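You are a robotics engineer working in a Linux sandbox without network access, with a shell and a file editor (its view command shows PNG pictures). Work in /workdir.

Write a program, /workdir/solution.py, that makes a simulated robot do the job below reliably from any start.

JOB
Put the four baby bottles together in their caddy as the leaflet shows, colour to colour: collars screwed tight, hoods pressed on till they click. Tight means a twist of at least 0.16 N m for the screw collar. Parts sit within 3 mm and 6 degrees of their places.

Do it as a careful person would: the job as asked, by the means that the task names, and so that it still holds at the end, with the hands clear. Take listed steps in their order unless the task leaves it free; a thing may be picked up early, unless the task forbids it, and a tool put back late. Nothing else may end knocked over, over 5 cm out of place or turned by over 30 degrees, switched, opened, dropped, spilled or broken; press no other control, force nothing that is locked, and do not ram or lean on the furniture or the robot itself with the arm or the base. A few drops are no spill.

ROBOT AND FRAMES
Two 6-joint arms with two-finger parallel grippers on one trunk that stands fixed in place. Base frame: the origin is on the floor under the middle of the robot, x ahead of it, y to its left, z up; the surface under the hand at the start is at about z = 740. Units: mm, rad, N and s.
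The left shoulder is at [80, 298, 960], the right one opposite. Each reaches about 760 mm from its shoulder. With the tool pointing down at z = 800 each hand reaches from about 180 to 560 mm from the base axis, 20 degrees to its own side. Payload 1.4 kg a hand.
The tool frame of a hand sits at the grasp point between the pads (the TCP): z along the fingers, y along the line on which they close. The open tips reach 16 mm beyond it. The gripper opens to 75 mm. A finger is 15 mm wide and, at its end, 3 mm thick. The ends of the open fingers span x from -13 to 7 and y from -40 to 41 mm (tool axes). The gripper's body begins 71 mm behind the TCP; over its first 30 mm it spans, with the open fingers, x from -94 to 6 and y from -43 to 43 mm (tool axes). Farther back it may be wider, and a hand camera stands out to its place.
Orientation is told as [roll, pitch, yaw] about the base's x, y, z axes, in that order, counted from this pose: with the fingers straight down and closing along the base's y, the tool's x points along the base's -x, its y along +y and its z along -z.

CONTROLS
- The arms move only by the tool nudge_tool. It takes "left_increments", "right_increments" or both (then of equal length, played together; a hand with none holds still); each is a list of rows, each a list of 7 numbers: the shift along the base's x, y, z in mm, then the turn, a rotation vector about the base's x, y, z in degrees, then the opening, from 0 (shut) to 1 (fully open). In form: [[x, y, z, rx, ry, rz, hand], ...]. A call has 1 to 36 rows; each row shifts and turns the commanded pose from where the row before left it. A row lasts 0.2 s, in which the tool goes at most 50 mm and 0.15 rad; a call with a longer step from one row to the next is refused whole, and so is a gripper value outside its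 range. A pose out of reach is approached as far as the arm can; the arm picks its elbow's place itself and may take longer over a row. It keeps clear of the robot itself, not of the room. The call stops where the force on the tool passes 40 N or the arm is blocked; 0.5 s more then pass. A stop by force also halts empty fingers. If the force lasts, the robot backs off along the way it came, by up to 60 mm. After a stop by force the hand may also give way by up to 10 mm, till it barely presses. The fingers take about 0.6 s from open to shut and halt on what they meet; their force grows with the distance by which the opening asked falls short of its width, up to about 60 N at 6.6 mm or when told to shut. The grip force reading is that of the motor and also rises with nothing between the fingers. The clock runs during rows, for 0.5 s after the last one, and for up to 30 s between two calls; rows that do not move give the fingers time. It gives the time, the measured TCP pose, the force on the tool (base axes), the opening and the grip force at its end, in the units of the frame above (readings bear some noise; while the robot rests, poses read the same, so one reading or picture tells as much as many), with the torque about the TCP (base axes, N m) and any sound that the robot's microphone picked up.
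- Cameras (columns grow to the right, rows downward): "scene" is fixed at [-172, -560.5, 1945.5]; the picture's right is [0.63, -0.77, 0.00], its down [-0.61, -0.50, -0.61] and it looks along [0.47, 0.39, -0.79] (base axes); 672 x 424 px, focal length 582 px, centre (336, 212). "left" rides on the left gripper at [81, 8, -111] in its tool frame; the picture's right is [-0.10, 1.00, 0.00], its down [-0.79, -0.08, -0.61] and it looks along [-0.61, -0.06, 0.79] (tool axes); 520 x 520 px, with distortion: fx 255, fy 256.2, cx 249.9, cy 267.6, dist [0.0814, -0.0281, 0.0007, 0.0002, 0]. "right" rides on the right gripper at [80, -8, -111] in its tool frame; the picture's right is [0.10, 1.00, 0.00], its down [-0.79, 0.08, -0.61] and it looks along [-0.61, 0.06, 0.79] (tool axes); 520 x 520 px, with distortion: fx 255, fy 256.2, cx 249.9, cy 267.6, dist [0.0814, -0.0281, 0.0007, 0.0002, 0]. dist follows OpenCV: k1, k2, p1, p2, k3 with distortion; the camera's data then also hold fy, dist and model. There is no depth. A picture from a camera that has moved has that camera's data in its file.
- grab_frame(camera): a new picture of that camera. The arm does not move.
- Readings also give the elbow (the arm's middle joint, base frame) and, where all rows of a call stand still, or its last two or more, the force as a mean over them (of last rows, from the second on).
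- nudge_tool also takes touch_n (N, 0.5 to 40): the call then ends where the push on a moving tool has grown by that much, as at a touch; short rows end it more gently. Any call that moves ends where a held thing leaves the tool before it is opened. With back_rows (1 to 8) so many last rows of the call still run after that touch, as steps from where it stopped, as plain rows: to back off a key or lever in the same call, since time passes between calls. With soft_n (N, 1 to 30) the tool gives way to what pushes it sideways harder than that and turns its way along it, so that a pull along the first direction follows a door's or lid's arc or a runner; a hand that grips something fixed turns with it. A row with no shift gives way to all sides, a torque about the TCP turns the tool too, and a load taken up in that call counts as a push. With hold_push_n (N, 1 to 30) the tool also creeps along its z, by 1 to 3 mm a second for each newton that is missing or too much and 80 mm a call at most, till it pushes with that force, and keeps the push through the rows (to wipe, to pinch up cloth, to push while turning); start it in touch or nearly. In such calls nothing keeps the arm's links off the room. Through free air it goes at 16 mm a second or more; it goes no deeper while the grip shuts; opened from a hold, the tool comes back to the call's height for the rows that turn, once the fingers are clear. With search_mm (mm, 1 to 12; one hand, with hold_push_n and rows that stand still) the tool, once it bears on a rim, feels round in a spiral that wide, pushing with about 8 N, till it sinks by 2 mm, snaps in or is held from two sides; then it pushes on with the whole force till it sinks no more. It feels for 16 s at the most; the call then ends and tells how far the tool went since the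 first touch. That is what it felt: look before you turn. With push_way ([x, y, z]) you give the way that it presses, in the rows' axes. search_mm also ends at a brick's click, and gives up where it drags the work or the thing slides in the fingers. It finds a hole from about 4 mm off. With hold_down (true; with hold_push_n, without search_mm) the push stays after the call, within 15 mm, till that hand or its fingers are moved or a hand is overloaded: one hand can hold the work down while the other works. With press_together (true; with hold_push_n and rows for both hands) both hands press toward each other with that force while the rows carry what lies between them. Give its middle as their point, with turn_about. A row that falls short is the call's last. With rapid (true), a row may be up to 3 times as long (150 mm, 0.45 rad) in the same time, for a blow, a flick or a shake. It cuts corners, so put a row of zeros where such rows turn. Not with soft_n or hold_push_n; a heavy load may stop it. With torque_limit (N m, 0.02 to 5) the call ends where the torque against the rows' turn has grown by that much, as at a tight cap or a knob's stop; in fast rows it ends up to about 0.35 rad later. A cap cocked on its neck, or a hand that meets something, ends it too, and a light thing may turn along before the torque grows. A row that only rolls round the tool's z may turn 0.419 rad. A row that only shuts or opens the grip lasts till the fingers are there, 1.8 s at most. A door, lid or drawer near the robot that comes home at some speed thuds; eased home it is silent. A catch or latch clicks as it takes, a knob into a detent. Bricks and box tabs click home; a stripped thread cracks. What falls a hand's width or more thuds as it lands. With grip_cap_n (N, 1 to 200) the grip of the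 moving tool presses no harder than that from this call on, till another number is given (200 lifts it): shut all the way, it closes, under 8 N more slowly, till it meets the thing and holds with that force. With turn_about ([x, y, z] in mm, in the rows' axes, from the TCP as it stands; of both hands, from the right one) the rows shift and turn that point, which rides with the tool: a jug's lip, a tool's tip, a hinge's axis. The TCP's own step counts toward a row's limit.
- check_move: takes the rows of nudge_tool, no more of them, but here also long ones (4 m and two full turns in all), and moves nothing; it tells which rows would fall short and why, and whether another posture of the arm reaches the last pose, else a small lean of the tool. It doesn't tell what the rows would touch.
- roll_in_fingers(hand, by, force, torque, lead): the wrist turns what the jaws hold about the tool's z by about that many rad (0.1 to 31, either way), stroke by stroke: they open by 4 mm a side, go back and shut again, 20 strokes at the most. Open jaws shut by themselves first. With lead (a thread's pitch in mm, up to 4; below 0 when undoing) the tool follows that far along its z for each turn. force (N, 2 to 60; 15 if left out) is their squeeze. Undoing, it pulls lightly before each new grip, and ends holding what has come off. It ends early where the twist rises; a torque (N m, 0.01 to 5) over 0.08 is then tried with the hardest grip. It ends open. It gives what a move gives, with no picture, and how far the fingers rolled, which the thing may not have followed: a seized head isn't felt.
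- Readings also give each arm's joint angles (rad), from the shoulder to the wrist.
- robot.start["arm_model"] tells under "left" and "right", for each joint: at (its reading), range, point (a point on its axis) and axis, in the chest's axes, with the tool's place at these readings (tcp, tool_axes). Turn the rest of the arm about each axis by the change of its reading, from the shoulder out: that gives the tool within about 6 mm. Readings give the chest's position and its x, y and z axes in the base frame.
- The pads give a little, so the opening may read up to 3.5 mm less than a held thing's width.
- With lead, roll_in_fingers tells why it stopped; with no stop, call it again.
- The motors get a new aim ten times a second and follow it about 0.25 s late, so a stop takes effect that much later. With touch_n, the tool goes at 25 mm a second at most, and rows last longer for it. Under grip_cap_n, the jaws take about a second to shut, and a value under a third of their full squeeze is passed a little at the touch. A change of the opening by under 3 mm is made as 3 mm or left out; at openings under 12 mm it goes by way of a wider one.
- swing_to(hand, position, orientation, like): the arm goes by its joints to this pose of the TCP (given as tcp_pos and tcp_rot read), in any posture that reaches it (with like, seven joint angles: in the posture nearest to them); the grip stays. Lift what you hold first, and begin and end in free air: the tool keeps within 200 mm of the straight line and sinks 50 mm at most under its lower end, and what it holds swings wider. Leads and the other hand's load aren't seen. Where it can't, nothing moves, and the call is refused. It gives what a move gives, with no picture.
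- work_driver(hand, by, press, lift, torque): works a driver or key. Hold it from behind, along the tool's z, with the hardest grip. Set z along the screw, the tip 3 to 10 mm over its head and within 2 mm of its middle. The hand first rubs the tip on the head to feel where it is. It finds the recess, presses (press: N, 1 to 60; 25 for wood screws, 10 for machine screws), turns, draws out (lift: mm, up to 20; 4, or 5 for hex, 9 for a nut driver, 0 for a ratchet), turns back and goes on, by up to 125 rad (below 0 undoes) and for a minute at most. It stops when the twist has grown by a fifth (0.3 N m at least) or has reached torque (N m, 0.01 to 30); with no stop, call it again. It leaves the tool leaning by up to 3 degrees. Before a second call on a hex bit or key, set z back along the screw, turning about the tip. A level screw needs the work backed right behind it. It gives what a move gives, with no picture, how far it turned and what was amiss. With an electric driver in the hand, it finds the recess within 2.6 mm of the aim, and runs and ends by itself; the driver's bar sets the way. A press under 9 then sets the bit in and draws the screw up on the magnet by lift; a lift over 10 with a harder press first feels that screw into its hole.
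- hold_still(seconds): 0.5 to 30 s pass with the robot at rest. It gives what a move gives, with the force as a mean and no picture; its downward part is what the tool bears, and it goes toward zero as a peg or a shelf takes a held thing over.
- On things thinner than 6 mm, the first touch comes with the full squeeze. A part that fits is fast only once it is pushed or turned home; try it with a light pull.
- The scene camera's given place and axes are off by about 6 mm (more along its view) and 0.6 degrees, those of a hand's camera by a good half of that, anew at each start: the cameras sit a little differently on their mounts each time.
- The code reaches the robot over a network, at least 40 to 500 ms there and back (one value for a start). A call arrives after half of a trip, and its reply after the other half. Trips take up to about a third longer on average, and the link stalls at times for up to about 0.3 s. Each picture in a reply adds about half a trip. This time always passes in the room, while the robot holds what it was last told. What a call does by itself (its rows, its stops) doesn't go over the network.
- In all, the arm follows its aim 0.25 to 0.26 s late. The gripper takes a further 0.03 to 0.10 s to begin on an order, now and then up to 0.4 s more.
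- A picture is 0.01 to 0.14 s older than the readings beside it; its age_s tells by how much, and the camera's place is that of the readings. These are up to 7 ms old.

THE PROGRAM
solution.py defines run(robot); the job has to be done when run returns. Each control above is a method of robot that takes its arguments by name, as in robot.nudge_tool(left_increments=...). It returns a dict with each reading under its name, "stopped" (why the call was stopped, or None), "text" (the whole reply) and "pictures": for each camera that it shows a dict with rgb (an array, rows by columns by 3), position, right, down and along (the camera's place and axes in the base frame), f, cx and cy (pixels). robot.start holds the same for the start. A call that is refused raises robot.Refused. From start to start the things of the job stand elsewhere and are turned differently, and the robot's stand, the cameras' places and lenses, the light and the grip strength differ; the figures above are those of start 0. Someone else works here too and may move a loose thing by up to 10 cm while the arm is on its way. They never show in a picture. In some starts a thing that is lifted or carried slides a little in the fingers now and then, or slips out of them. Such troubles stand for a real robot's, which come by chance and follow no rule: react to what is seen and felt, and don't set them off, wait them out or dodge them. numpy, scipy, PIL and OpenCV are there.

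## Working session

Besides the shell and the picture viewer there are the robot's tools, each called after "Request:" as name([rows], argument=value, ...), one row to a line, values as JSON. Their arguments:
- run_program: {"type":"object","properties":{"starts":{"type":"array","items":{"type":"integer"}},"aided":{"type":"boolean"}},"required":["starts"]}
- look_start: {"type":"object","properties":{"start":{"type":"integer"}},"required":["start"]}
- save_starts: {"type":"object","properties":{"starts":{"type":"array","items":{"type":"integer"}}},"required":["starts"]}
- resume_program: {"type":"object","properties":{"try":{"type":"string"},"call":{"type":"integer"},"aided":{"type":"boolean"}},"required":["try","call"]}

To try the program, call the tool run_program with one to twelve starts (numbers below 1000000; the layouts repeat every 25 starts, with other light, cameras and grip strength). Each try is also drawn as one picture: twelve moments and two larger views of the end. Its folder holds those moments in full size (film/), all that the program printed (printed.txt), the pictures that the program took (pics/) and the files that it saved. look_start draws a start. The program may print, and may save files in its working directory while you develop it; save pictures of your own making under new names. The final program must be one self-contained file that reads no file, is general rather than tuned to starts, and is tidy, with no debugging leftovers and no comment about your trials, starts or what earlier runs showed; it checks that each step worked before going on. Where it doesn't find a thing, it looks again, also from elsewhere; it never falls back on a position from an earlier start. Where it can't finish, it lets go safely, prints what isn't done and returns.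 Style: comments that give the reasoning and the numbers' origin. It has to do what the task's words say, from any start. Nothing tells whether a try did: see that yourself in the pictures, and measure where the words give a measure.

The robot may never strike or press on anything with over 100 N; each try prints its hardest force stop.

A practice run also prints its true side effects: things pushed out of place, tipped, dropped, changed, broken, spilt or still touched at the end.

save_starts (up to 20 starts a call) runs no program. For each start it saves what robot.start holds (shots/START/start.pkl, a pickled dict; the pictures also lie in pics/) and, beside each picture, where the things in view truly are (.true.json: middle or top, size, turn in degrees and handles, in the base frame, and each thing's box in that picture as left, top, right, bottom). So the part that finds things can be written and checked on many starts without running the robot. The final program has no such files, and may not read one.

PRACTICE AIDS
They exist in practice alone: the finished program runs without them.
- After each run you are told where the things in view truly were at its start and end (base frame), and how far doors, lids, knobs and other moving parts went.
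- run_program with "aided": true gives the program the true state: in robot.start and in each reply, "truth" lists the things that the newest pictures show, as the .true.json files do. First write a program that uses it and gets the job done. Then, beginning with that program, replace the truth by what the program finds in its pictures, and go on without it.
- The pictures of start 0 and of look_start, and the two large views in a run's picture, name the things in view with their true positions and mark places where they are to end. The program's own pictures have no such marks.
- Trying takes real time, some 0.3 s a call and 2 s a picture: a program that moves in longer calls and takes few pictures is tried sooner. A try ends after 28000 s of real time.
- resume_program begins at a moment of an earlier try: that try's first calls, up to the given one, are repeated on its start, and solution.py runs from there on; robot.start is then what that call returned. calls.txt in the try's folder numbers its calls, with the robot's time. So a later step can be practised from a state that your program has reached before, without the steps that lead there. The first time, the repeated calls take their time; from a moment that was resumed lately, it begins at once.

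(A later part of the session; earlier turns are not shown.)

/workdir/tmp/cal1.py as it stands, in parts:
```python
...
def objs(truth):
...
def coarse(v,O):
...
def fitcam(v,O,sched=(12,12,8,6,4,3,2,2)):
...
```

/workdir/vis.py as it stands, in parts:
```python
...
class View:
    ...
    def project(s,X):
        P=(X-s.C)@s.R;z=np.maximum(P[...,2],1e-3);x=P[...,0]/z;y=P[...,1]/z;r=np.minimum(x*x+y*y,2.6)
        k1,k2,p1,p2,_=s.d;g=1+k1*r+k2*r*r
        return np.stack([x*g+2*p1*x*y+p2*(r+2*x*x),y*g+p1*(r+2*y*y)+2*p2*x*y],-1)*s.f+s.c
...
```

Request:
run_program(starts=[0,12,21], aided=true)

```text
start 0: the program ran to its end; ended at 271 s after 276 calls; force stops 0; side effects: none; picture: runs/007_start0/film.png
truly, at the start (base frame, mm): bottle caddy middle [560.0, 132.0, 756.0], turned -91.0 degrees; baby bottle middle [493.0, 352.0, 790.0], turned -177.0 degrees; vent tube middle [548.0, -385.0, 753.0], turned 68.0 degrees; teat middle [330.0, -35.0, 760.0], turned 8.0 degrees; baby bottle middle [453.0, 242.0, 790.0], turned 150.0 degrees; vent tube middle [647.0, -384.0, 753.0], turned 136.0 degrees; teat middle [472.0, -18.0, 760.0], turned 119.0 degrees; baby bottle middle [623.0, 359.0, 790.0], turned -49.0 degrees; vent tube middle [582.0, -199.0, 753.0], turned -107.0 degrees; teat middle [661.0, -4.0, 760.0], turned 149.0 degrees; baby bottle middle [752.0, 442.0, 790.0], turned 114.0 degrees; vent tube middle [400.0, -384.0, 753.0], turned 55.0 degrees; teat middle [658.0, -142.0, 760.0], turned 13.0 degrees; screw collar middle [385.0, -123.0, 749.0], turned -92.0 degrees; bottle hood middle [432.0, 532.0, 764.0], turned -18.0 degrees; screw collar middle [466.0, -132.0, 749.0], turned -92.0 degrees
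truly, at the end (base frame, mm): bottle caddy middle [563.0, 40.0, 756.0], turned -90.0 degrees; baby bottle middle [493.0, 352.0, 790.0], turned -177.0 degrees; vent tube middle [548.0, -385.0, 753.0], turned 68.0 degrees; teat middle [330.0, -35.0, 760.0], turned 8.0 degrees; baby bottle middle [453.0, 242.0, 790.0], turned 150.0 degrees; vent tube middle [647.0, -384.0, 753.0], turned 136.0 degrees; teat middle [472.0, -18.0, 760.0], turned 119.0 degrees; baby bottle middle [623.0, 359.0, 790.0], turned -49.0 degrees; vent tube middle [582.0, -199.0, 753.0], turned -107.0 degrees; teat middle [661.0, -4.0, 760.0], turned 149.0 degrees; baby bottle middle [752.0, 442.0, 790.0], turned 114.0 degrees; vent tube middle [400.0, -384.0, 753.0], turned 55.0 degrees; teat middle [658.0, -142.0, 760.0], turned 13.0 degrees; screw collar middle [385.0, -123.0, 749.0], turned -92.0 degrees; bottle hood middle [432.0, 532.0, 764.0], turned -18.0 degrees; screw collar middle [466.0, -132.0, 749.0], turned -92.0 degrees
rr [ 1.  -2.3  0.6] [-0.4  0.3 -0. ] F [-4.1, 2.3, 0.5] [0.01, 0.08, -0.1] w 75.0 0.0  []
   loc 672 0.31 [-6.7  3.9 -2.7] [0.2 2.2 1.4]
 l t 251.8 cmd [567.4 169.1 812.7] err [ 2.3 -1.8  3.2] [-0.4 -0.1  0.1] F [0.2, 0.3, 1.3] [0.03, 0.05, 0.01] w 75.0 0.0  []
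 l t 252.6 cmd [565.5 170.5 810.1] err [ 1.8 -1.7  0.4] [-0.3  0.2  0.2] F [1.7, -0.7, 0.5] [0.01, 0.04, 0.0] w 75.0 0.0  []
   loc 704 0.32 [-6.7  3.4 -3.6] [0.1 2.1 1.3]
     caddy 0 [560.0, 132.0, 756.0] -91.0 0
 l t 253.7 cmd [567.4 169.6 813.6] err [ 1.5 -1.3  0.4] [-0.3 -0.1  0.1] F [-0.5, 0.6, 0.1] [-0.02, -0.05, -0.02] w 75.0 0.0  []
 l t 254.5 cmd [566.2 170.6 813.4] err [ 2.6 -2.3  0.5] [-0.3 -0.1  0.1] F [3.3, -0.4, 0.4] [-0.05, 0.06, -0.01] w 75.0 0.1  []
 l t 255.4 cmd [567.4 169.6 769.6] err [ 2.5 -2.3  3.6] [-0.4 -0.3  0. ] F [-4.2, 1.1, 1.5] [0.02, 0.04, -0.01] w 75.0 0.1  []
 l t 256.3 cmd [565.4 171.4 766.8] err [ 1.7 -3.4  2.1] [-0.2 -0.1  0.1] F [-9.7, 3.1, 0.9] [-0.06, -0.07, -0.02] w 75.0 0.0  []
   loc 441 0.46 [-6.2  2.9 -2.9] [0.2 1.4 1.4]
 l t 258.0 cmd [565.4 171.4 766.8] err [ 1.8 -2.9  2.3] [-0.1  0.   0. ] F [-2.9, 0.8, -0.4] [-0.14, -0.11, -0.04] w 64.2 60.4  []
     caddy 0 [560.0, 131.0, 756.0] -91.0 0
 l t 259.3 cmd [565.4 171.4 781.8] err [  0.   -1.5 -11.1] [-0.1  0.5  0.4] F [2.3, -1.5, -3.7] [-0.06, -0.12, 0.06] w 64.2 59.8  []
     caddy 0 [558.0, 131.0, 756.0] -90.0 1
 l t 260.6 cmd [565.4 171.4 796.8] err [-11.    1.4 -19.8] [0.7 3.1 0.2] F [-0.1, -0.2, -4.1] [0.06, -0.05, 0.02] w 64.2 60.0  []
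     caddy 0 [546.0, 135.0, 762.0] -91.0 3
 l t 261.8 cmd [565.4 171.4 811.8] err [-10.2   1.2 -19.8] [0.7 3.  0.2] F [-0.3, 0.4, -5.3] [0.08, -0.05, 0.0] w 64.2 59.4  []
     caddy 0 [547.0, 135.0, 777.0] -91.0 3
 l t 264.2 cmd [565.4 111.4 811.8] err [ -6.1   2.5 -10.9] [ 1.  2. -0.] F [6.1, -1.9, -4.1] [0.09, 0.03, -0.13] w 64.2 60.2  []
     caddy 0 [552.0, 79.0, 786.0] -91.0 3
 l t 266.7 cmd [565.4 111.4 766.8] err [ 0.5 -1.4  3. ] [-0.2  0.5 -0.2] F [-7.7, 4.5, 2.3] [-0.39, -0.07, -0.1] w 64.2 59.7  []
     caddy 0 [559.0, 75.0, 757.0] -91.0 0
 l t 268.4 cmd [565.4  71.4 766.8] err [2.8 2.6 2.6] [-0.7  0.3  0.4] F [-7.6, 5.5, 0.8] [-0.34, -0.13, -0.07] w 64.2 60.2  []
     caddy 0 [563.0, 40.0, 756.0] -90.0 0
 l t 269.4 cmd [565.4  71.4 766.8] err [ 2.5 -1.5  3.4] [-0.6  0.3  0.1] F [-3.6, 2.4, 0.3] [-0.06, 0.01, -0.02] w 75.0 0.0  []
 l t 271.0 cmd [565.4  71.4 916.8] err [ 5.1 -4.1  3.7] [-0.9 -0.4 -0.1] F [-8.7, 5.4, -1.9] [-0.03, -0.02, -0.01] w 75.0 0.2  []

start 12: the program ran to its end; ended at 342 s after 245 calls; force stops 0; side effects: none; picture: runs/007_start12/film.png
truly, at the start (base frame, mm): bottle caddy middle [482.0, -90.0, 756.0], turned -90.0 degrees; baby bottle middle [360.0, -39.0, 790.0], turned -79.0 degrees; vent tube middle [544.0, -555.0, 753.0], turned -76.0 degrees; teat middle [272.0, -315.0, 760.0], turned -85.0 degrees; baby bottle middle [355.0, 74.0, 790.0], turned -128.0 degrees; vent tube middle [456.0, -559.0, 753.0], turned -66.0 degrees; teat middle [541.0, -379.0, 760.0], turned 64.0 degrees; baby bottle middle [674.0, 293.0, 790.0], turned 121.0 degrees; vent tube middle [341.0, -315.0, 753.0], turned 74.0 degrees; teat middle [398.0, -237.0, 760.0], turned 39.0 degrees; baby bottle middle [402.0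, 231.0, 790.0], turned 36.0 degrees; vent tube middle [267.0, -540.0, 753.0], turned -174.0 degrees; teat middle [593.0, -269.0, 760.0], turned 96.0 degrees; screw collar middle [253.0, -389.0, 749.0], turned -17.0 degrees; bottle hood middle [292.0, 360.0, 764.0], turned -180.0 degrees; screw collar middle [261.0, -33.0, 749.0], turned 122.0 degrees
truly, at the end (base frame, mm): bottle caddy middle [482.0, -90.0, 756.0], turned -90.0 degrees; baby bottle middle [360.0, -39.0, 790.0], turned -79.0 degrees; vent tube middle [544.0, -555.0, 753.0], turned -76.0 degrees; teat middle [272.0, -315.0, 760.0], turned -85.0 degrees; baby bottle middle [355.0, 74.0, 790.0], turned -128.0 degrees; vent tube middle [456.0, -559.0, 753.0], turned -66.0 degrees; teat middle [541.0, -379.0, 760.0], turned 64.0 degrees; baby bottle middle [674.0, 293.0, 790.0], turned 121.0 degrees; vent tube middle [341.0, -315.0, 753.0], turned 74.0 degrees; teat middle [398.0, -237.0, 760.0], turned 39.0 degrees; baby bottle middle [402.0, 231.0, 790.0], turned 36.0 degrees; vent tube middle [267.0, -540.0, 753.0], turned -174.0 degrees; teat middle [593.0, -269.0, 760.0], turned 96.0 degrees; screw collar middle [253.0, -389.0, 749.0], turned -17.0 degrees; bottle hood middle [292.0, 360.0, 764.0], turned -180.0 degrees; screw collar middle [261.0, -33.0, 749.0], turned 122.0 degrees
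[0.0, 0.1, -0.05] w 74.9 0.0  []
 r t 293.0 cmd [ 424.8 -340.7  890.3] err [ 0.4 -1.2  0.6] [-0.3 -0.3 -0. ] F [2.3, 0.3, 0.1] [-0.02, 0.03, 0.02] w 74.9 0.0  []
 r t 294.7 cmd [ 422.9 -334.8  904.1] err [-1.6 -3.3 -4.3] [-0.1  0.5 -0.2] F [0.4, -1.2, -1.3] [0.0, -0.03, 0.06] w 74.9 0.0  []
 r t 296.3 cmd [ 428.4 -326.9  904.6] err [ 0.1 -1.6  0. ] [-0.2 -0.4 -0.1] F [-0.2, -1.0, -1.2] [-0.01, -0.02, 0.04] w 74.9 0.0  []
 r t 299.9 cmd [ 421.4 -215.2  942.2] err [ 1.1  0.5 -1.7] [ 0.2  0.7 -0.1] F [-0.5, -0.6, -0.3] [0.08, -0.03, 0.0] w 74.9 0.0  []
 r t 302.2 cmd [366.  -51.1 961.2] err [-1.7 -2.3 -3.3] [0.  0.4 0.1] F [-1.7, -3.8, -1.5] [0.04, 0.05, 0.1] w 74.9 0.1  []
 r t 306.2 cmd [ 400.9 -238.5  900.5] err [ 1.1  0.2 -1.4] [-0.1  0.4  0. ] F [-3.3, 0.1, -1.2] [0.04, -0.06, -0.06] w 74.9 0.1  []
 r t 307.9 cmd [ 404.1 -233.7  908.8] err [ 1.8 -0.7 -0.7] [-0.1  0.2 -0. ] F [3.7, -0.3, -0.1] [0.03, 0.02, 0.08] w 74.9 0.1  []
 r t 309.6 cmd [ 409.8 -244.3  897. ] err [1.7 1.8 0.5] [-0.2  0.  -0.1] F [-0.3, 0.0, 2.1] [-0.04, 0.04, -0.04] w 74.9 0.0  []
 r t 314.4 cmd [ 330.1 -352.4  964. ] err [ 2.   1.2 -4. ] [ 0.3 -0.3  0.5] F [-1.0, -0.6, -1.5] [0.0, -0.02, 0.06] w 74.9 0.0  []
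 r t 317.0 cmd [ 395.  -373.8  916. ] err [-0.6  0.4 -4.1] [ 0.1  0.  -0.1] F [-2.2, 1.2, -1.3] [-0.05, -0.02, -0.05] w 74.9 0.1  []
 r t 321.2 cmd [ 431.3 -138.4  944.3] err [ 1.5 -3.4 -1.2] [ 0.1  0.2 -0.4] F [-4.1, -0.5, -2.2] [-0.01, -0.07, -0.06] w 74.9 0.0  []
 r t 322.9 cmd [ 414.1 -134.5  948.9] err [ 3.5 -1.6 -1.8] [0.3 0.3 0.1] F [6.4, 0.2, 1.4] [0.07, -0.06, 0.04] w 74.9 0.1  []
 r t 324.6 cmd [ 419.6 -132.2  954.6] err [ 1.6 -2.4 -1.6] [0.3 0.2 0.2] F [-3.4, -1.1, -3.5] [0.02, -0.09, 0.01] w 74.9 0.1  []
 r t 329.5 cmd [ 573.1 -275.9  903.2] err [ 0.  -1.7 -2.3] [ 0.3 -0.6  0.6] F [-2.1, 0.0, 0.7] [-0.04, 0.0, 0.0] w 74.9 0.1  []
 r t 331.9 cmd [ 388.  -314.9  956.5] err [ 2.7 -5.7 -3.8] [ 0.   0.3 -0.2] F [6.1, 0.8, 1.1] [-0.02, -0.03, -0.07] w 74.9 0.1  []
 r t 335.0 cmd [ 410.4 -341.5  954.1] err [ 0.6 -2.2 -4. ] [-0.   0.2  0.2] F [2.0, -0.4, 0.4] [0.03, 0.09, 0.06] w 74.9 0.1  []
 r t 336.6 cmd [ 410.4 -337.3  969.7] err [-0.  -2.1 -6.1] [0.1 0.3 0.2] F [-1.1, -1.1, -2.4] [0.03, -0.07, 0.03] w 74.9 0.0  []
 r t 338.3 cmd [ 424.3 -344.6  970.4] err [-2.1 -1.4 -3.2] [-0.1 -0.1 -0.1] F [-2.4, 0.6, -1.1] [-0.03, -0.01, -0.02] w 74.9 0.0  []
 r t 341.9 cmd [ 330. -400. 1000.] err [ 2.7 -1.4 -3.6] [ 0.1 -0.1  0. ] F [3.5, -1.0, 1.1] [0.07, 0.03, -0.01] w 74.9 0.1  []

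start 21: the program ran to its end; ended at 264 s after 245 calls; force stops 0; side effects: none; picture: runs/007_start21/film.png
truly, at the start (base frame, mm): bottle caddy middle [551.0, 63.0, 756.0], turned -99.0 degrees; baby bottle middle [529.0, 304.0, 790.0], turned -45.0 degrees; vent tube middle [321.0, -34.0, 753.0], turned -106.0 degrees; teat middle [385.0, 80.0, 760.0], turned 166.0 degrees; baby bottle middle [417.0, 287.0, 790.0], turned 33.0 degrees; vent tube middle [629.0, -339.0, 753.0], turned 53.0 degrees; teat middle [308.0, -195.0, 760.0], turned 82.0 degrees; baby bottle middle [720.0, 484.0, 790.0], turned -17.0 degrees; vent tube middle [545.0, -166.0, 753.0], turned 31.0 degrees; teat middle [698.0, -222.0, 760.0], turned -43.0 degrees; baby bottle middle [353.0, 514.0, 790.0], turned -177.0 degrees; vent tube middle [487.0, -258.0, 755.0], turned -162.0 degrees; teat middle [401.0, -170.0, 760.0], turned 79.0 degrees; screw collar middle [466.0, -476.0, 749.0], turned 48.0 degrees; bottle hood middle [661.0, 320.0, 764.0], turned 76.0 degrees; screw collar middle [561.0, -410.0, 749.0], turned -88.0 degrees
truly, at the end (base frame, mm): bottle caddy middle [551.0, 63.0, 756.0], turned -99.0 degrees; baby bottle middle [529.0, 304.0, 790.0], turned -45.0 degrees; vent tube middle [321.0, -34.0, 753.0], turned -106.0 degrees; teat middle [385.0, 80.0, 760.0], turned 166.0 degrees; baby bottle middle [417.0, 287.0, 790.0], turned 33.0 degrees; vent tube middle [629.0, -339.0, 753.0], turned 53.0 degrees; teat middle [308.0, -195.0, 760.0], turned 82.0 degrees; baby bottle middle [720.0, 484.0, 790.0], turned -17.0 degrees; vent tube middle [545.0, -166.0, 753.0], turned 31.0 degrees; teat middle [698.0, -222.0, 760.0], turned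 -43.0 degrees; baby bottle middle [353.0, 514.0, 790.0], turned -177.0 degrees; vent tube middle [487.0, -258.0, 755.0], turned -162.0 degrees; teat middle [401.0, -170.0, 760.0], turned 79.0 degrees; screw collar middle [466.0, -476.0, 749.0], turned 48.0 degrees; bottle hood middle [661.0, 320.0, 764.0], turned 76.0 degrees; screw collar middle [561.0, -410.0, 749.0], turned -88.0 degrees
06, 0.06, -0.06] w 74.9 0.1  []
 r t 226.4 cmd [ 424.8 -340.7  890.3] err [ 1.4 -0.4 -0.8] [-0.  -0.3  0.3] F [-5.5, 0.8, -1.6] [-0.01, -0.09, 0.03] w 74.9 0.0  []
 r t 227.4 cmd [ 422.9 -334.8  904.1] err [ 1.  -3.1 -6.3] [ 0.1  0.4 -0.1] F [-0.1, -0.7, -1.4] [-0.06, -0.02, 0.04] w 74.9 0.2  []
 r t 228.4 cmd [ 428.4 -326.9  904.6] err [ 0.8 -2.7 -2.5] [ 0.1 -0.1  0. ] F [-3.5, 0.3, -1.3] [-0.01, -0.05, 0.05] w 74.9 0.1  []
 r t 231.5 cmd [ 421.4 -215.2  942.2] err [ 3.3 -1.8 -3.3] [ 0.1  0.2 -0.3] F [5.9, 0.2, 2.0] [0.06, 0.08, 0.02] w 74.9 0.2  []
 r t 233.1 cmd [366.  -51.1 961.2] err [-0.7 -3.6 -4.4] [0.1 0.5 0.3] F [-1.7, -6.3, -1.6] [0.09, 0.01, 0.09] w 74.9 0.0  []
 r t 236.6 cmd [ 400.9 -238.5  900.5] err [ 0.6 -1.2 -3.2] [ 0.   0.  -0.1] F [-5.6, 0.0, -1.1] [0.02, -0.02, -0.06] w 74.9 0.1  []
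 r t 237.6 cmd [ 404.1 -233.7  908.8] err [ 2.1 -2.4 -2.8] [ 0.1 -0.1 -0.1] F [-1.9, -0.3, -1.3] [0.02, 0.0, 0.03] w 74.9 0.0  []
 r t 238.6 cmd [ 409.8 -244.3  897. ] err [ 2.4  0.3 -1.2] [ 0.  -0.  -0.1] F [-0.1, 1.1, 0.7] [-0.05, 0.03, -0.07] w 74.9 0.1  []
 r t 242.8 cmd [ 330.1 -352.4  964. ] err [ 0.8 -2.2 -4.8] [ 0.3 -0.1  0.1] F [-1.5, -0.2, -2.1] [-0.02, -0.03, 0.02] w 74.9 0.0  []
 r t 244.8 cmd [ 395.  -373.8  916. ] err [ 2.6 -1.  -0.9] [ 0.1 -0.4 -0.3] F [1.1, 2.3, 0.9] [0.02, 0.1, -0.09] w 74.9 0.0  []
 r t 248.4 cmd [ 431.3 -138.4  944.3] err [ 1.3 -6.3 -3.9] [-0.   0.3 -0.5] F [-0.3, 0.8, -0.6] [-0.05, -0.08, -0.1] w 74.9 0.0  []
 r t 249.5 cmd [ 414.1 -134.5  948.9] err [ 2.6 -2.4 -4.2] [0.2 0.3 0.3] F [6.0, 0.7, 1.0] [0.02, 0.07, 0.03] w 74.9 0.1  []
 r t 250.5 cmd [ 419.6 -132.2  954.6] err [ 2.  -2.9 -2. ] [0.3 0.  0.1] F [-2.7, -1.4, -0.2] [0.0, -0.03, 0.02] w 74.9 0.1  []
 r t 254.7 cmd [ 573.1 -275.9  903.2] err [ 1.6  0.8 -0.8] [ 0.1 -0.4  0.5] F [-2.9, -0.1, 2.2] [0.01, 0.03, 0.1] w 74.9 0.0  []
 r t 256.5 cmd [ 388.  -314.9  956.5] err [-0.1  0.6 -4.3] [ 0.2  0.1 -0.2] F [4.3, 0.8, 0.6] [0.01, -0.09, -0.03] w 74.9 0.1  []
 r t 258.9 cmd [ 410.4 -341.5  954.1] err [ 1.4 -4.1 -2.3] [-0.1  0.2  0.2] F [2.3, -1.3, 1.2] [0.02, 0.1, 0.06] w 74.9 0.0  []
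 r t 259.9 cmd [ 410.4 -337.3  969.7] err [-0.2 -3.9 -5.1] [-0.1  0.3  0.2] F [-3.3, -1.1, -2.0] [0.04, -0.07, 0.06] w 74.9 0.1  []
 r t 260.9 cmd [ 424.3 -344.6  970.4] err [-0.9 -3.6 -2.5] [-0.3 -0.1  0.1] F [-4.9, 0.5, -2.5] [0.01, 0.0, -0.06] w 74.9 0.1  []
 r t 263.7 cmd [ 330. -400. 1000.] err [ 0.6  0.5 -1.7] [-0.  -0.1 -0.2] F [-5.0, 1.7, -3.4] [-0.01, -0.09, -0.05] w 74.9 0.1  []
```

```bash
cd /workdir; ls -la --time-style=full-iso runs/007*/log.pkl runs/007*/solution.py; cat > tmp/cal3.py <<'E'
import sys;sys.path.insert(0,'/workdir/tmp')
from cal1 import *
out={}
for st in (0,12,21):
    L=pickle.load(open(f'runs/007_start{st}/log.pkl','rb'));D=[]
    for l in L:
        v=View(l['pic']);O=objs(l['g']['truth']);coarse(v,O)
        try:M,res,n=fitcam(v,O)
        except Exception as e: continue
        D.append(dict(h=l['cam'],r=l['r'],C=v.C,R=v.R,C0=v.C0,R0=v.R0,H=v.H,n=n,res=res,tag=l['tag']))
    out[st]=D
pickle.dump(out,open('tmp/poses.pkl','wb'))
E
time python3 tmp/cal3.py; cat > tmp/cal4.py <<'E'
import sys;sys.path.insert(0,'/workdir')
from kin import *
import pickle
out=pickle.load(open('tmp/poses.pkl','rb'))
def axes(side,q):
    s=SG[side];A=[];P=[]
    p=np.array([60,300*s,960.]);A.append([0,0,-s]);P.append(p)
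    R=rz(-s*q[0]);p=p+R@[20,0,0];A.append(R[:,1]);P.append(p)
    R=R@ry(q[1]);p=p+R@[0,0,264];A.append(R[:,1]);P.append(p)
    R=R@ry(q[2]-np.pi/2);p=p+R@[245,0,60];A.append(R[:,1]);P.append(p)
    R=R@ry(q[3]-np.pi/2);p=p+R@[0,0,-74];A.append(s*R[:,0]);P.append(p)
    R=R@rx(s*(q[4]-np.pi/2));A.append(s*R[:,2]);P.append(p)
    return np.array(A,float),np.array(P)
def feats(d,prev,mode):
    h=d['h'];q=q6(d['r'],h);A,P=axes(h,q);C=d['C0'];p,R=pose(d['r'],h)
    J=np.vstack([np.cross(A,C-P).T,A.T])
    F=[J*.01]
    F.append(np.vstack([np.c_[R*3,np.cross(R.T,C-p).T*.04],np.c_[np.zeros((3,3)),R*.04]]))
    g=p+R@[-44,0,-110];tau=np.array([A[i]@np.cross(g-P[i],[0,0,-1]) for i in range(6)])
    if 'g' in mode: F.append((J*tau/300*.01)[:,1:5])
    if 'b' in mode: F.append(np.vstack([np.c_[np.eye(3)*2,np.cross(np.eye(3),C-P[0]).T*.005],np.c_[np.zeros((3,3)),np.eye(3)*.005]]))
    if 's' in mode: F.append(J*np.sign(q-prev)*.005)
    if 't' in mode: F.append((J*np.tanh(tau/15)*.005)[:,3:])
    if 'q' in mode: F.append(J*(q-[0,.5,1.5,1,1.57,0])*.01)
    return np.hstack(F),J
if __name__=='__main__':
  for st,D in out.items():
    for h in SG:
        E=[d for d in D if d['h']==h];prev=[q6(E[0]['r'],h)]+[q6(d['r'],h) for d in E[:-1]]
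        K=[(d,p) for d,p in zip(E,prev) if d['n']>250 and d['res']<.4]
        for mode in('','g','gb','gs','gt','gq','gbstq'):
            FS=[feats(d,p,mode) for d,p in K];y=[np.r_[d['C']-d['C0'],rv(d['R']@d['R0'].T)] for d,_ in K]
            W=[np.linalg.inv(np.linalg.inv(d['H'])*4+np.diag([.3]*3+[1e-6]*3)+f[1]@f[1].T*.002**2) for (d,_),f in zip(K,FS)]
            w=np.ones(len(K))
            for it in range(4):
                H=np.eye(FS[0][0].shape[1])+sum(k*f[0].T@a@f[0] for f,a,k in zip(FS,W,w));x=np.linalg.solve(H,sum(k*f[0].T@a@b for f,a,b,k in zip(FS,W,y,w)))
                r=np.array([b-f[0]@x for f,b in zip(FS,y)]);chi=np.array([a@b@a for a,b in zip(r,W)]);w=1/(1+chi/20)
            t=np.array([a[:3]+np.cross(a[3:],pose(d['r'],h)[0]-d['C0']) for a,(d,_) in zip(r,K)])
            print(st,h[0],len(K),mode.ljust(5),'chi',np.median(chi).round(1),'tcp',(1.48*np.median(abs(t),0)).round(2),'rot',np.degrees(1.48*np.median(abs(r[:,3:]),0)).round(2), x[12:].round(1) if mode in('gs','gt') else x[:12].round(1) if mode=='g' else '')
E
python3 tmp/cal4.py
```

```text
-rw-r--r-- 1 agent agent 98169008 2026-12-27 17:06:59.630184738 +0000 runs/007_start0/log.pkl
-rw-r--r-- 1 agent agent     1701 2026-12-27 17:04:25.562812656 +0000 runs/007_start0/solution.py
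-rw-r--r-- 1 agent agent 98168637 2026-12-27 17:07:20.474185617 +0000 runs/007_start12/log.pkl
-rw-r--r-- 1 agent agent     1701 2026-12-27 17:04:24.574368019 +0000 runs/007_start12/solution.py
-rw-r--r-- 1 agent agent 98168957 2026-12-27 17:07:02.186184846 +0000 runs/007_start21/log.pkl
-rw-r--r-- 1 agent agent     1701 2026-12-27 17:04:25.765494511 +0000 runs/007_start21/solution.py
0 l 57       chi 9.8 tcp [1.95 2.53 1.37] rot [0.25 0.26 0.19] 
0 l 57 g     chi 7.7 tcp [1.61 2.46 1.05] rot [0.24 0.16 0.19] [-0.6  2.9 -3.2  4.5  1.1  0.1  1.5 -0.3 -0.2  0.2 -0.  -0.4]
0 l 57 gb    chi 1.9 tcp [0.59 0.87 0.81] rot [0.12 0.18 0.16] 
0 l 57 gs    chi 7.5 tcp [1.62 2.37 1.04] rot [0.28 0.22 0.13] [-0.6  0.   3.2 -1.8 -0.6 -0.1  0.  -0.2 -0.1 -0.1]
0 l 57 gt    chi 6.9 tcp [1.66 2.25 1.11] rot [0.21 0.19 0.17] [-0.7 -0.2  2.3  0.3  0.7 -0.8  0.1]
0 l 57 gq    chi 7.0 tcp [1.27 1.86 1.05] rot [0.27 0.16 0.22] 
0 l 57 gbstq chi 1.0 tcp [0.48 0.6  0.61] rot [0.1  0.13 0.08] 
0 r 51       chi 4.0 tcp [0.81 1.26 0.98] rot [0.24 0.13 0.15] 
0 r 51 g     chi 3.3 tcp [0.61 1.31 1.03] rot [0.26 0.11 0.15] [-0.4 -0.  -1.3  1.6 -0.2  0.1 -0.7  0.1  1.2  0.   0.   0.3]
0 r 51 gb    chi 1.5 tcp [0.4  0.96 0.57] rot [0.09 0.11 0.16] 
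0 r 51 gs    chi 2.7 tcp [0.51 0.78 1.15] rot [0.25 0.13 0.15] [ 0.5  0.5  1.6 -1.9 -0.4 -0.   0.1 -0.  -0.2 -0.2]
0 r 51 gt    chi 3.5 tcp [0.57 1.26 0.94] rot [0.25 0.13 0.16] [ 0.4  0.4  1.1 -0.9  0.5 -0.4 -0.1]
0 r 51 gq    chi 3.3 tcp [0.6  1.24 0.95] rot [0.22 0.13 0.14] 
0 r 51 gbstq chi 0.9 tcp [0.32 0.46 0.51] rot [0.07 0.09 0.09] 
12 l 41       chi 7.5 tcp [2.06 1.24 1.8 ] rot [0.24 0.38 0.18] 
12 l 41 g     chi 5.6 tcp [1.89 1.26 0.77] rot [0.19 0.44 0.18] [ 1.  -3.9  3.1 -4.6  1.9  0.6  0.9 -1.2 -0.7 -0.1 -0.  -1.6]
12 l 41 gb    chi 1.4 tcp [0.63 0.59 0.65] rot [0.11 0.14 0.2 ] 
12 l 41 gs    chi 4.9 tcp [1.72 1.23 0.83] rot [0.17 0.41 0.14] [ 1.5  0.7  0.7  0.1 -0.2 -0.1 -0.2 -0.  -0.1 -0. ]
12 l 41 gt    chi 5.3 tcp [1.75 1.23 0.68] rot [0.2  0.44 0.19] [ 1.4  0.3 -0.4  0.   0.6  0.1  0. ]
12 l 41 gq    chi 5.3 tcp [1.67 1.05 0.59] rot [0.17 0.42 0.27] 
12 l 41 gbstq chi 0.9 tcp [0.42 0.36 0.61] rot [0.07 0.11 0.07] 
12 r 53       chi 3.1 tcp [0.79 0.87 0.77] rot [0.23 0.18 0.13] 
12 r 53 g     chi 2.9 tcp [0.74 0.97 0.57] rot [0.25 0.16 0.13] [-0.2 -1.3  0.4 -0.5 -0.5 -0.1  0.6 -0.9 -0.6 -0.   0.1 -0.1]
12 r 53 gb    chi 1.4 tcp [0.53 0.94 0.37] rot [0.1  0.08 0.13] 
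12 r 53 gs    chi 2.1 tcp [0.71 0.79 0.68] rot [0.2  0.16 0.07] [ 0.7  0.2  1.  -0.5 -0.3 -0.  -0.1 -0.  -0.1 -0. ]
12 r 53 gt    chi 2.8 tcp [0.66 0.89 0.56] rot [0.25 0.19 0.13] [ 0.8  0.1  0.4 -0.6  0.5  0.1  0.1]
12 r 53 gq    chi 2.5 tcp [0.75 0.9  0.53] rot [0.27 0.14 0.15] 
12 r 53 gbstq chi 0.6 tcp [0.41 0.41 0.31] rot [0.08 0.09 0.06] 
21 l 58       chi 8.2 tcp [1.59 1.77 1.25] rot [0.38 0.16 0.18] 
21 l 58 g     chi 6.4 tcp [1.11 1.64 1.02] rot [0.32 0.18 0.17] [ 0.3  1.6 -2.5  3.1  1.8 -0.   0.3  0.2  0.3 -0.1 -0.1 -0.1]
21 l 58 gb    chi 2.0 tcp [0.57 0.99 0.64] rot [0.12 0.15 0.18] 
21 l 58 gs    chi 6.0 tcp [0.83 1.12 1.06] rot [0.35 0.19 0.13] [-0.2  0.4  2.2 -2.  -0.6 -0.   0.1 -0.1 -0.   0. ]
21 l 58 gt    chi 5.4 tcp [0.98 1.54 1.07] rot [0.29 0.14 0.16] [-0.3  0.3  1.7  0.6  0.3 -1.   0. ]
21 l 58 gq    chi 5.5 tcp [0.83 1.26 1.  ] rot [0.32 0.19 0.17] 
21 l 58 gbstq chi 1.2 tcp [0.56 0.4  0.48] rot [0.12 0.14 0.1 ] 
21 r 47       chi 6.9 tcp [1.25 1.81 1.85] rot [0.22 0.14 0.18] 
21 r 47 g     chi 6.2 tcp [1.24 1.83 1.16] rot [0.25 0.1  0.18] [-0.2  2.8 -3.4  4.1  1.5  0.1 -0.1 -0.3  2.6  0.  -0.1  0.7]
21 r 47 gb    chi 2.2 tcp [0.73 1.12 0.5 ] rot [0.12 0.12 0.17] 
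21 r 47 gs    chi 5.0 tcp [1.09 1.46 1.18] rot [0.25 0.11 0.11] [-0.7  1.   1.6 -1.6 -0.7 -0.1  0.1  0.1 -0.3 -0.3]
21 r 47 gt    chi 6.0 tcp [1.31 1.84 1.06] rot [0.25 0.14 0.17] [-0.8  0.8  0.9 -0.6  0.5 -0.4 -0.1]
21 r 47 gq    chi 5.3 tcp [1.   1.67 0.99] rot [0.24 0.13 0.17] 
21 r 47 gbstq chi 1.0 tcp [0.47 0.5  0.45] rot [0.07 0.11 0.09] 
numpy/_core/fromnumeric.py:3860: RuntimeWarning: Mean of empty slice.
  return _methods._mean(a, axis=axis, dtype=dtype,
numpy/_core/_methods.py:144: RuntimeWarning: invalid value encountered in scalar divide
  ret = ret.dtype.type(ret / rcount)

real	1m5.551s
user	1m5.185s
sys	0m0.397s
```

```bash
cd /workdir; cat > tmp/cal5.py <<'E'
import sys,re;sys.path.insert(0,'/workdir');sys.path.insert(0,'/workdir/tmp')
from cal4 import *
import warnings;warnings.simplefilter('ignore')
for st,D in out.items():
    T={}
    for l in open(f'runs/007_start{st}/printed.txt'):
        m=re.match(r' (.) t ([\d.]+) cmd \[(.*?)\] err \[(.*?)\] \[(.*?)\]',l)
        if m:T[float(m[2])]=[np.array(m[k].split(),float) for k in(3,4,5)]
    for h in SG:
        E=[d for d in D if d['h']==h];lag=[];sg=[];prev=None
        for d in E:
            c,e,w=T[d['r']['clock']];p,R=pose(d['r'],h);q=ik(h,p,R);d['lag']=ik(h,c,rot(-np.radians(w))@R)-q;d['q']=q
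            d['dq']=q-prev if prev is not None else q*0;prev=q
        lag=np.array([d['lag'] for d in E]);dq=np.array([d['dq'] for d in E])
        print(st,h,'lag+',np.array([np.median(lag[dq[:,j]>.02,j]) for j in range(6)])*1e3,'lag-',np.array([np.median(lag[dq[:,j]<-.02,j]) for j in range(6)])*1e3,'sd',np.array([np.std(lag[dq[:,j]>.02,j]) for j in range(6)]).round(4)*1e3)
        K=[d for d in E if d['n']>250 and d['res']<.4]
        for mode in('gb','gbs','gbl','gbst','gbsq','gbstq'):
            FS=[]
            for d in K:
                F,J=feats(d,q6(d['r'],h)-d['dq'],mode)
                if 'l' in mode:F=np.c_[F,J*d['lag']*.5]
                FS.append((F,J))
            y=[np.r_[d['C']-d['C0'],rv(d['R']@d['R0'].T)] for d in K]
            W=[np.linalg.inv(np.linalg.inv(d['H'])*4+np.diag([.3]*3+[1e-6]*3)+f[1]@f[1].T*.002**2) for d,f in zip(K,FS)]
            w=np.ones(len(K))
            for it in range(4):
                H=np.eye(FS[0][0].shape[1])+sum(k*f[0].T@a@f[0] for f,a,k in zip(FS,W,w));x=np.linalg.solve(H,sum(k*f[0].T@a@b for f,a,b,k in zip(FS,W,y,w)))
                r=np.array([b-f[0]@x for f,b in zip(FS,y)]);chi=np.array([a@b@a for a,b in zip(r,W)]);w=1/(1+chi/20)
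            print('   ',mode.ljust(5),np.median(chi).round(1),end='')
            if mode=='gbstq':print('\n off',x[:6].round(1),'tool',x[6:12].round(1),'g',x[12:16].round(1),'base',x[16:22].round(1),'\n s',x[22:28].round(1),'t',x[28:31].round(1),'q',x[31:].round(1))
E
python3 tmp/cal5.py; rm runs/007_start*/pics -r; df -h /workdir | tail -1
```

```text
0 left lag+ [-4.28  -0.505 11.764 -0.933  0.592 -6.152] lag- [ -8.665 -11.141   9.558  -7.143  -4.471 -13.278] sd [ 5.5  7.5 13.7 10.1  2.9  6.9]
    gb    1.9    gbs   1.4    gbl   1.4    gbst  1.2    gbsq  1.4    gbstq 1.0
 off [0.3 1.3 0.7 3.4 0.9 0.2] tool [ 1.5 -0.5 -0.9  0.2 -0.  -0.7] g [ 0.1 -0.2  0.6 -0. ] base [ 4.3  0.8 -0.3 -0.4 -3.3 -0.1] 
 s [-0.3 -0.1  0.  -0.1 -0.1 -0.1] t [1.  0.7 0. ] q [-0.   0.1 -0.2 -0.2 -0.  -0.1]
0 right lag+ [3.619 6.132 2.493 6.049 5.806 3.031] lag- [-0.773 -3.783 -9.471 -3.086 -1.927 -4.623] sd [4.3 6.2 7.7 8.9 4.5 5.3]
    gb    1.5    gbs   1.0    gbl   1.4    gbst  0.9    gbsq  1.0    gbstq 0.9
 off [-0.3  0.6  0.1  1.  -0.7  0.1] tool [-0.7 -0.   0.7  0.  -0.   0.3] g [0.4 0.4 0.4 0. ] base [ 1.4  0.1 -0.5 -0.6 -3.1 -0.1] 
 s [-0.4 -0.1 -0.  -0.  -0.1 -0.2] t [ 0.6  0.5 -0.1] q [-0.   0.2 -0.1 -0.2 -0.1 -0. ]
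12 left lag+ [-2.9    4.767 10.395  3.907  1.454 -5.348] lag- [ -8.821  -6.619  -0.202  -7.322  -5.233 -11.948] sd [ 4.8  8.4 10.1 11.   2.5  5.6]
    gb    1.4    gbs   1.0    gbl   1.2    gbst  0.9    gbsq  0.9    gbstq 0.9
 off [ 0.3 -0.3  0.5 -3.2  1.6  0.5] tool [ 0.8 -1.1  0.3 -0.   0.  -1.5] g [ 0.4  0.  -0.1  0.1] base [-3.4 -0.  -0.8 -0.1 -2.2 -0.1] 
 s [-0.4 -0.  -0.  -0.1 -0.1 -0.1] t [0.5 0.1 0. ] q [ 0.1  0.4 -0.  -0.5 -0.6 -0. ]
12 right lag+ [2.797 4.805 5.425 0.003 5.223 1.704] lag- [-0.583 -7.83  -4.43  -4.088 -2.673 -4.569] sd [ 4.4  7.1 10.6  8.9  5.9  5.2]
    gb    1.4    gbs   0.8    gbl   1.2    gbst  0.6    gbsq  0.8    gbstq 0.6
 off [-0.3  0.5 -0.2  0.1 -0.8 -0.2] tool [ 0.5 -1.  -0.6 -0.   0.1 -0.1] g [ 0.4  0.   0.3 -0. ] base [-0.5  0.2 -1.3 -0.3 -2.8 -0.1] 
 s [-0.3 -0.1 -0.  -0.1 -0.1 -0. ] t [0.5 0.7 0. ] q [ 0.1 -0.  -0.3 -0.3  0.1 -0. ]
21 left lag+ [-4.594 -0.383 11.656 -1.058  3.416 -8.863] lag- [ -9.317  -9.9    10.534 -10.729  -4.868 -12.934] sd [ 5.4  9.6 14.  13.   3.6  7.1]
    gb    2.0    gbs   1.5    gbl   1.9    gbst  1.2    gbsq  1.3    gbstq 1.2
 off [ 0.4  1.  -0.   2.4  1.7  0. ] tool [ 0.3  0.2 -0.3 -0.  -0.1 -0.1] g [0.5 0.2 0.4 0. ] base [ 2.6 -0.8 -0.3 -0.9 -3.4 -0.2] 
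 s [-0.4 -0.   0.1 -0.  -0.1 -0.1] t [0.8 0.4 0. ] q [-0.1 -0.  -0.1 -0.1 -0.4 -0. ]
21 right lag+ [3.563 4.256 4.073 3.96  5.593 1.413] lag- [ 0.088 -7.974 -3.817 -2.144 -1.884 -4.427] sd [ 5.2  6.8 10.2  7.5  5.4  6.6]
    gb    2.2    gbs   1.4    gbl   1.7    gbst  1.1    gbsq  1.2    gbstq 1.1
 off [ 0.5  0.9 -0.1  2.9  1.5  0.2] tool [ 0.  -0.2  1.7  0.  -0.   0.9] g [ 0.5  0.5  0.5 -0.1] base [ 3.5 -1.  -0.6  0.2 -3.   0.3] 
 s [-0.4 -0.   0.   0.  -0.1 -0.1] t [ 0.9  0.6 -0. ] q [-0.2 -0.7 -0.4  0.1  0.  -0. ]
/dev/vda        252G  1.8G   80G   3% /
```

```bash
cd /workdir
cat > tmp/fing.py <<'E'
import sys;sys.path.insert(0,'/workdir')
from vis import *
L=pickle.load(open('runs/007_start0/log.pkl','rb'))
ims=[]
for h in SG:
    A=np.array([l['pic']['rgb'] for l in L if l['cam']==h]).astype(np.float32).mean(0)
    im=np.clip(A[220:450,20:470]*2.2,0,255).astype(np.uint8)[:,:,::-1]
    im=cv2.resize(im,None,fx=3.4,fy=3.4,interpolation=cv2.INTER_CUBIC)
    l=[l for l in L if l['cam']==h][0];v=View(l['pic']);p,R=pose(l['r'],h);v.C=v.C+R@(np.array([4.5,-1.5,-2.7]) if h=='left' else np.array([-2.1,0,2.1]))
    for y in(-37.5,37.5):
        for x in (7,0,-13,-30,-60,-94):
            P=(v.project(p+np.array([[x,y,z] for z in(16,0,-20,-45,-71)])@R.T)+.5-[20,220])*3.4
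            for q in P:cv2.circle(im,tuple(q.astype(int)),2,(0,0,255) if x else (0,255,0),-1)
    ims.append(im)
cv2.imwrite('tmp/a.png',np.vstack(ims))
# stiffness
sys.path.insert(0,'tmp');from cal4 import *
import re
for st,D in out.items():
    T={}
    for l in open(f'runs/007_start{st}/printed.txt'):
        m=re.match(r' (.) t ([\d.]+) cmd \[(.*?)\] err \[(.*?)\] \[(.*?)\]',l)
        if m:T[float(m[2])]=[np.array(m[k].split(),float) for k in(3,4,5)]
    h='right';X=[];Y=[]
    for d in D:
        if d['h']!=h:continue
        c,e,w=T[d['r']['clock']];p,R=pose(d['r'],h);q=ik(h,p,R);X.append(ik(h,c,rot(-np.radians(w))@R)-q)
        A,P=axes(h,q);Y.append(-(np.cross(A,p-P)/1000@d['r'][h+'_force']+A@d['r'][h+'_moment']))
    X,Y=np.array(X),np.array(Y);print([np.polyfit(X[:,j],Y[:,j],1)[0].round(1) for j in range(6)],[np.corrcoef(X[:,j],Y[:,j])[0,1].round(2) for j in range(6)],Y.std(0))
E
python3 tmp/fing.py
```

```text
[np.float64(3.1), np.float64(-27.8), np.float64(61.0), np.float64(-15.7), np.float64(-4.2), np.float64(4.9)] [np.float64(0.04), np.float64(-0.34), np.float64(0.38), np.float64(-0.16), np.float64(-0.14), np.float64(0.22)] [0.388 0.642 1.529 1.051 0.148 0.145]
[np.float64(-3.2), np.float64(-13.4), np.float64(34.7), np.float64(2.8), np.float64(-1.5), np.float64(1.4)] [np.float64(-0.04), np.float64(-0.21), np.float64(0.27), np.float64(0.03), np.float64(-0.07), np.float64(0.05)] [0.414 0.576 1.406 1.003 0.137 0.147]
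[np.float64(17.8), np.float64(-32.5), np.float64(70.8), np.float64(-29.7), np.float64(-7.4), np.float64(7.4)] [np.float64(0.24), np.float64(-0.38), np.float64(0.42), np.float64(-0.27), np.float64(-0.28), np.float64(0.38)] [0.456 0.659 1.443 1.008 0.154 0.137]
```

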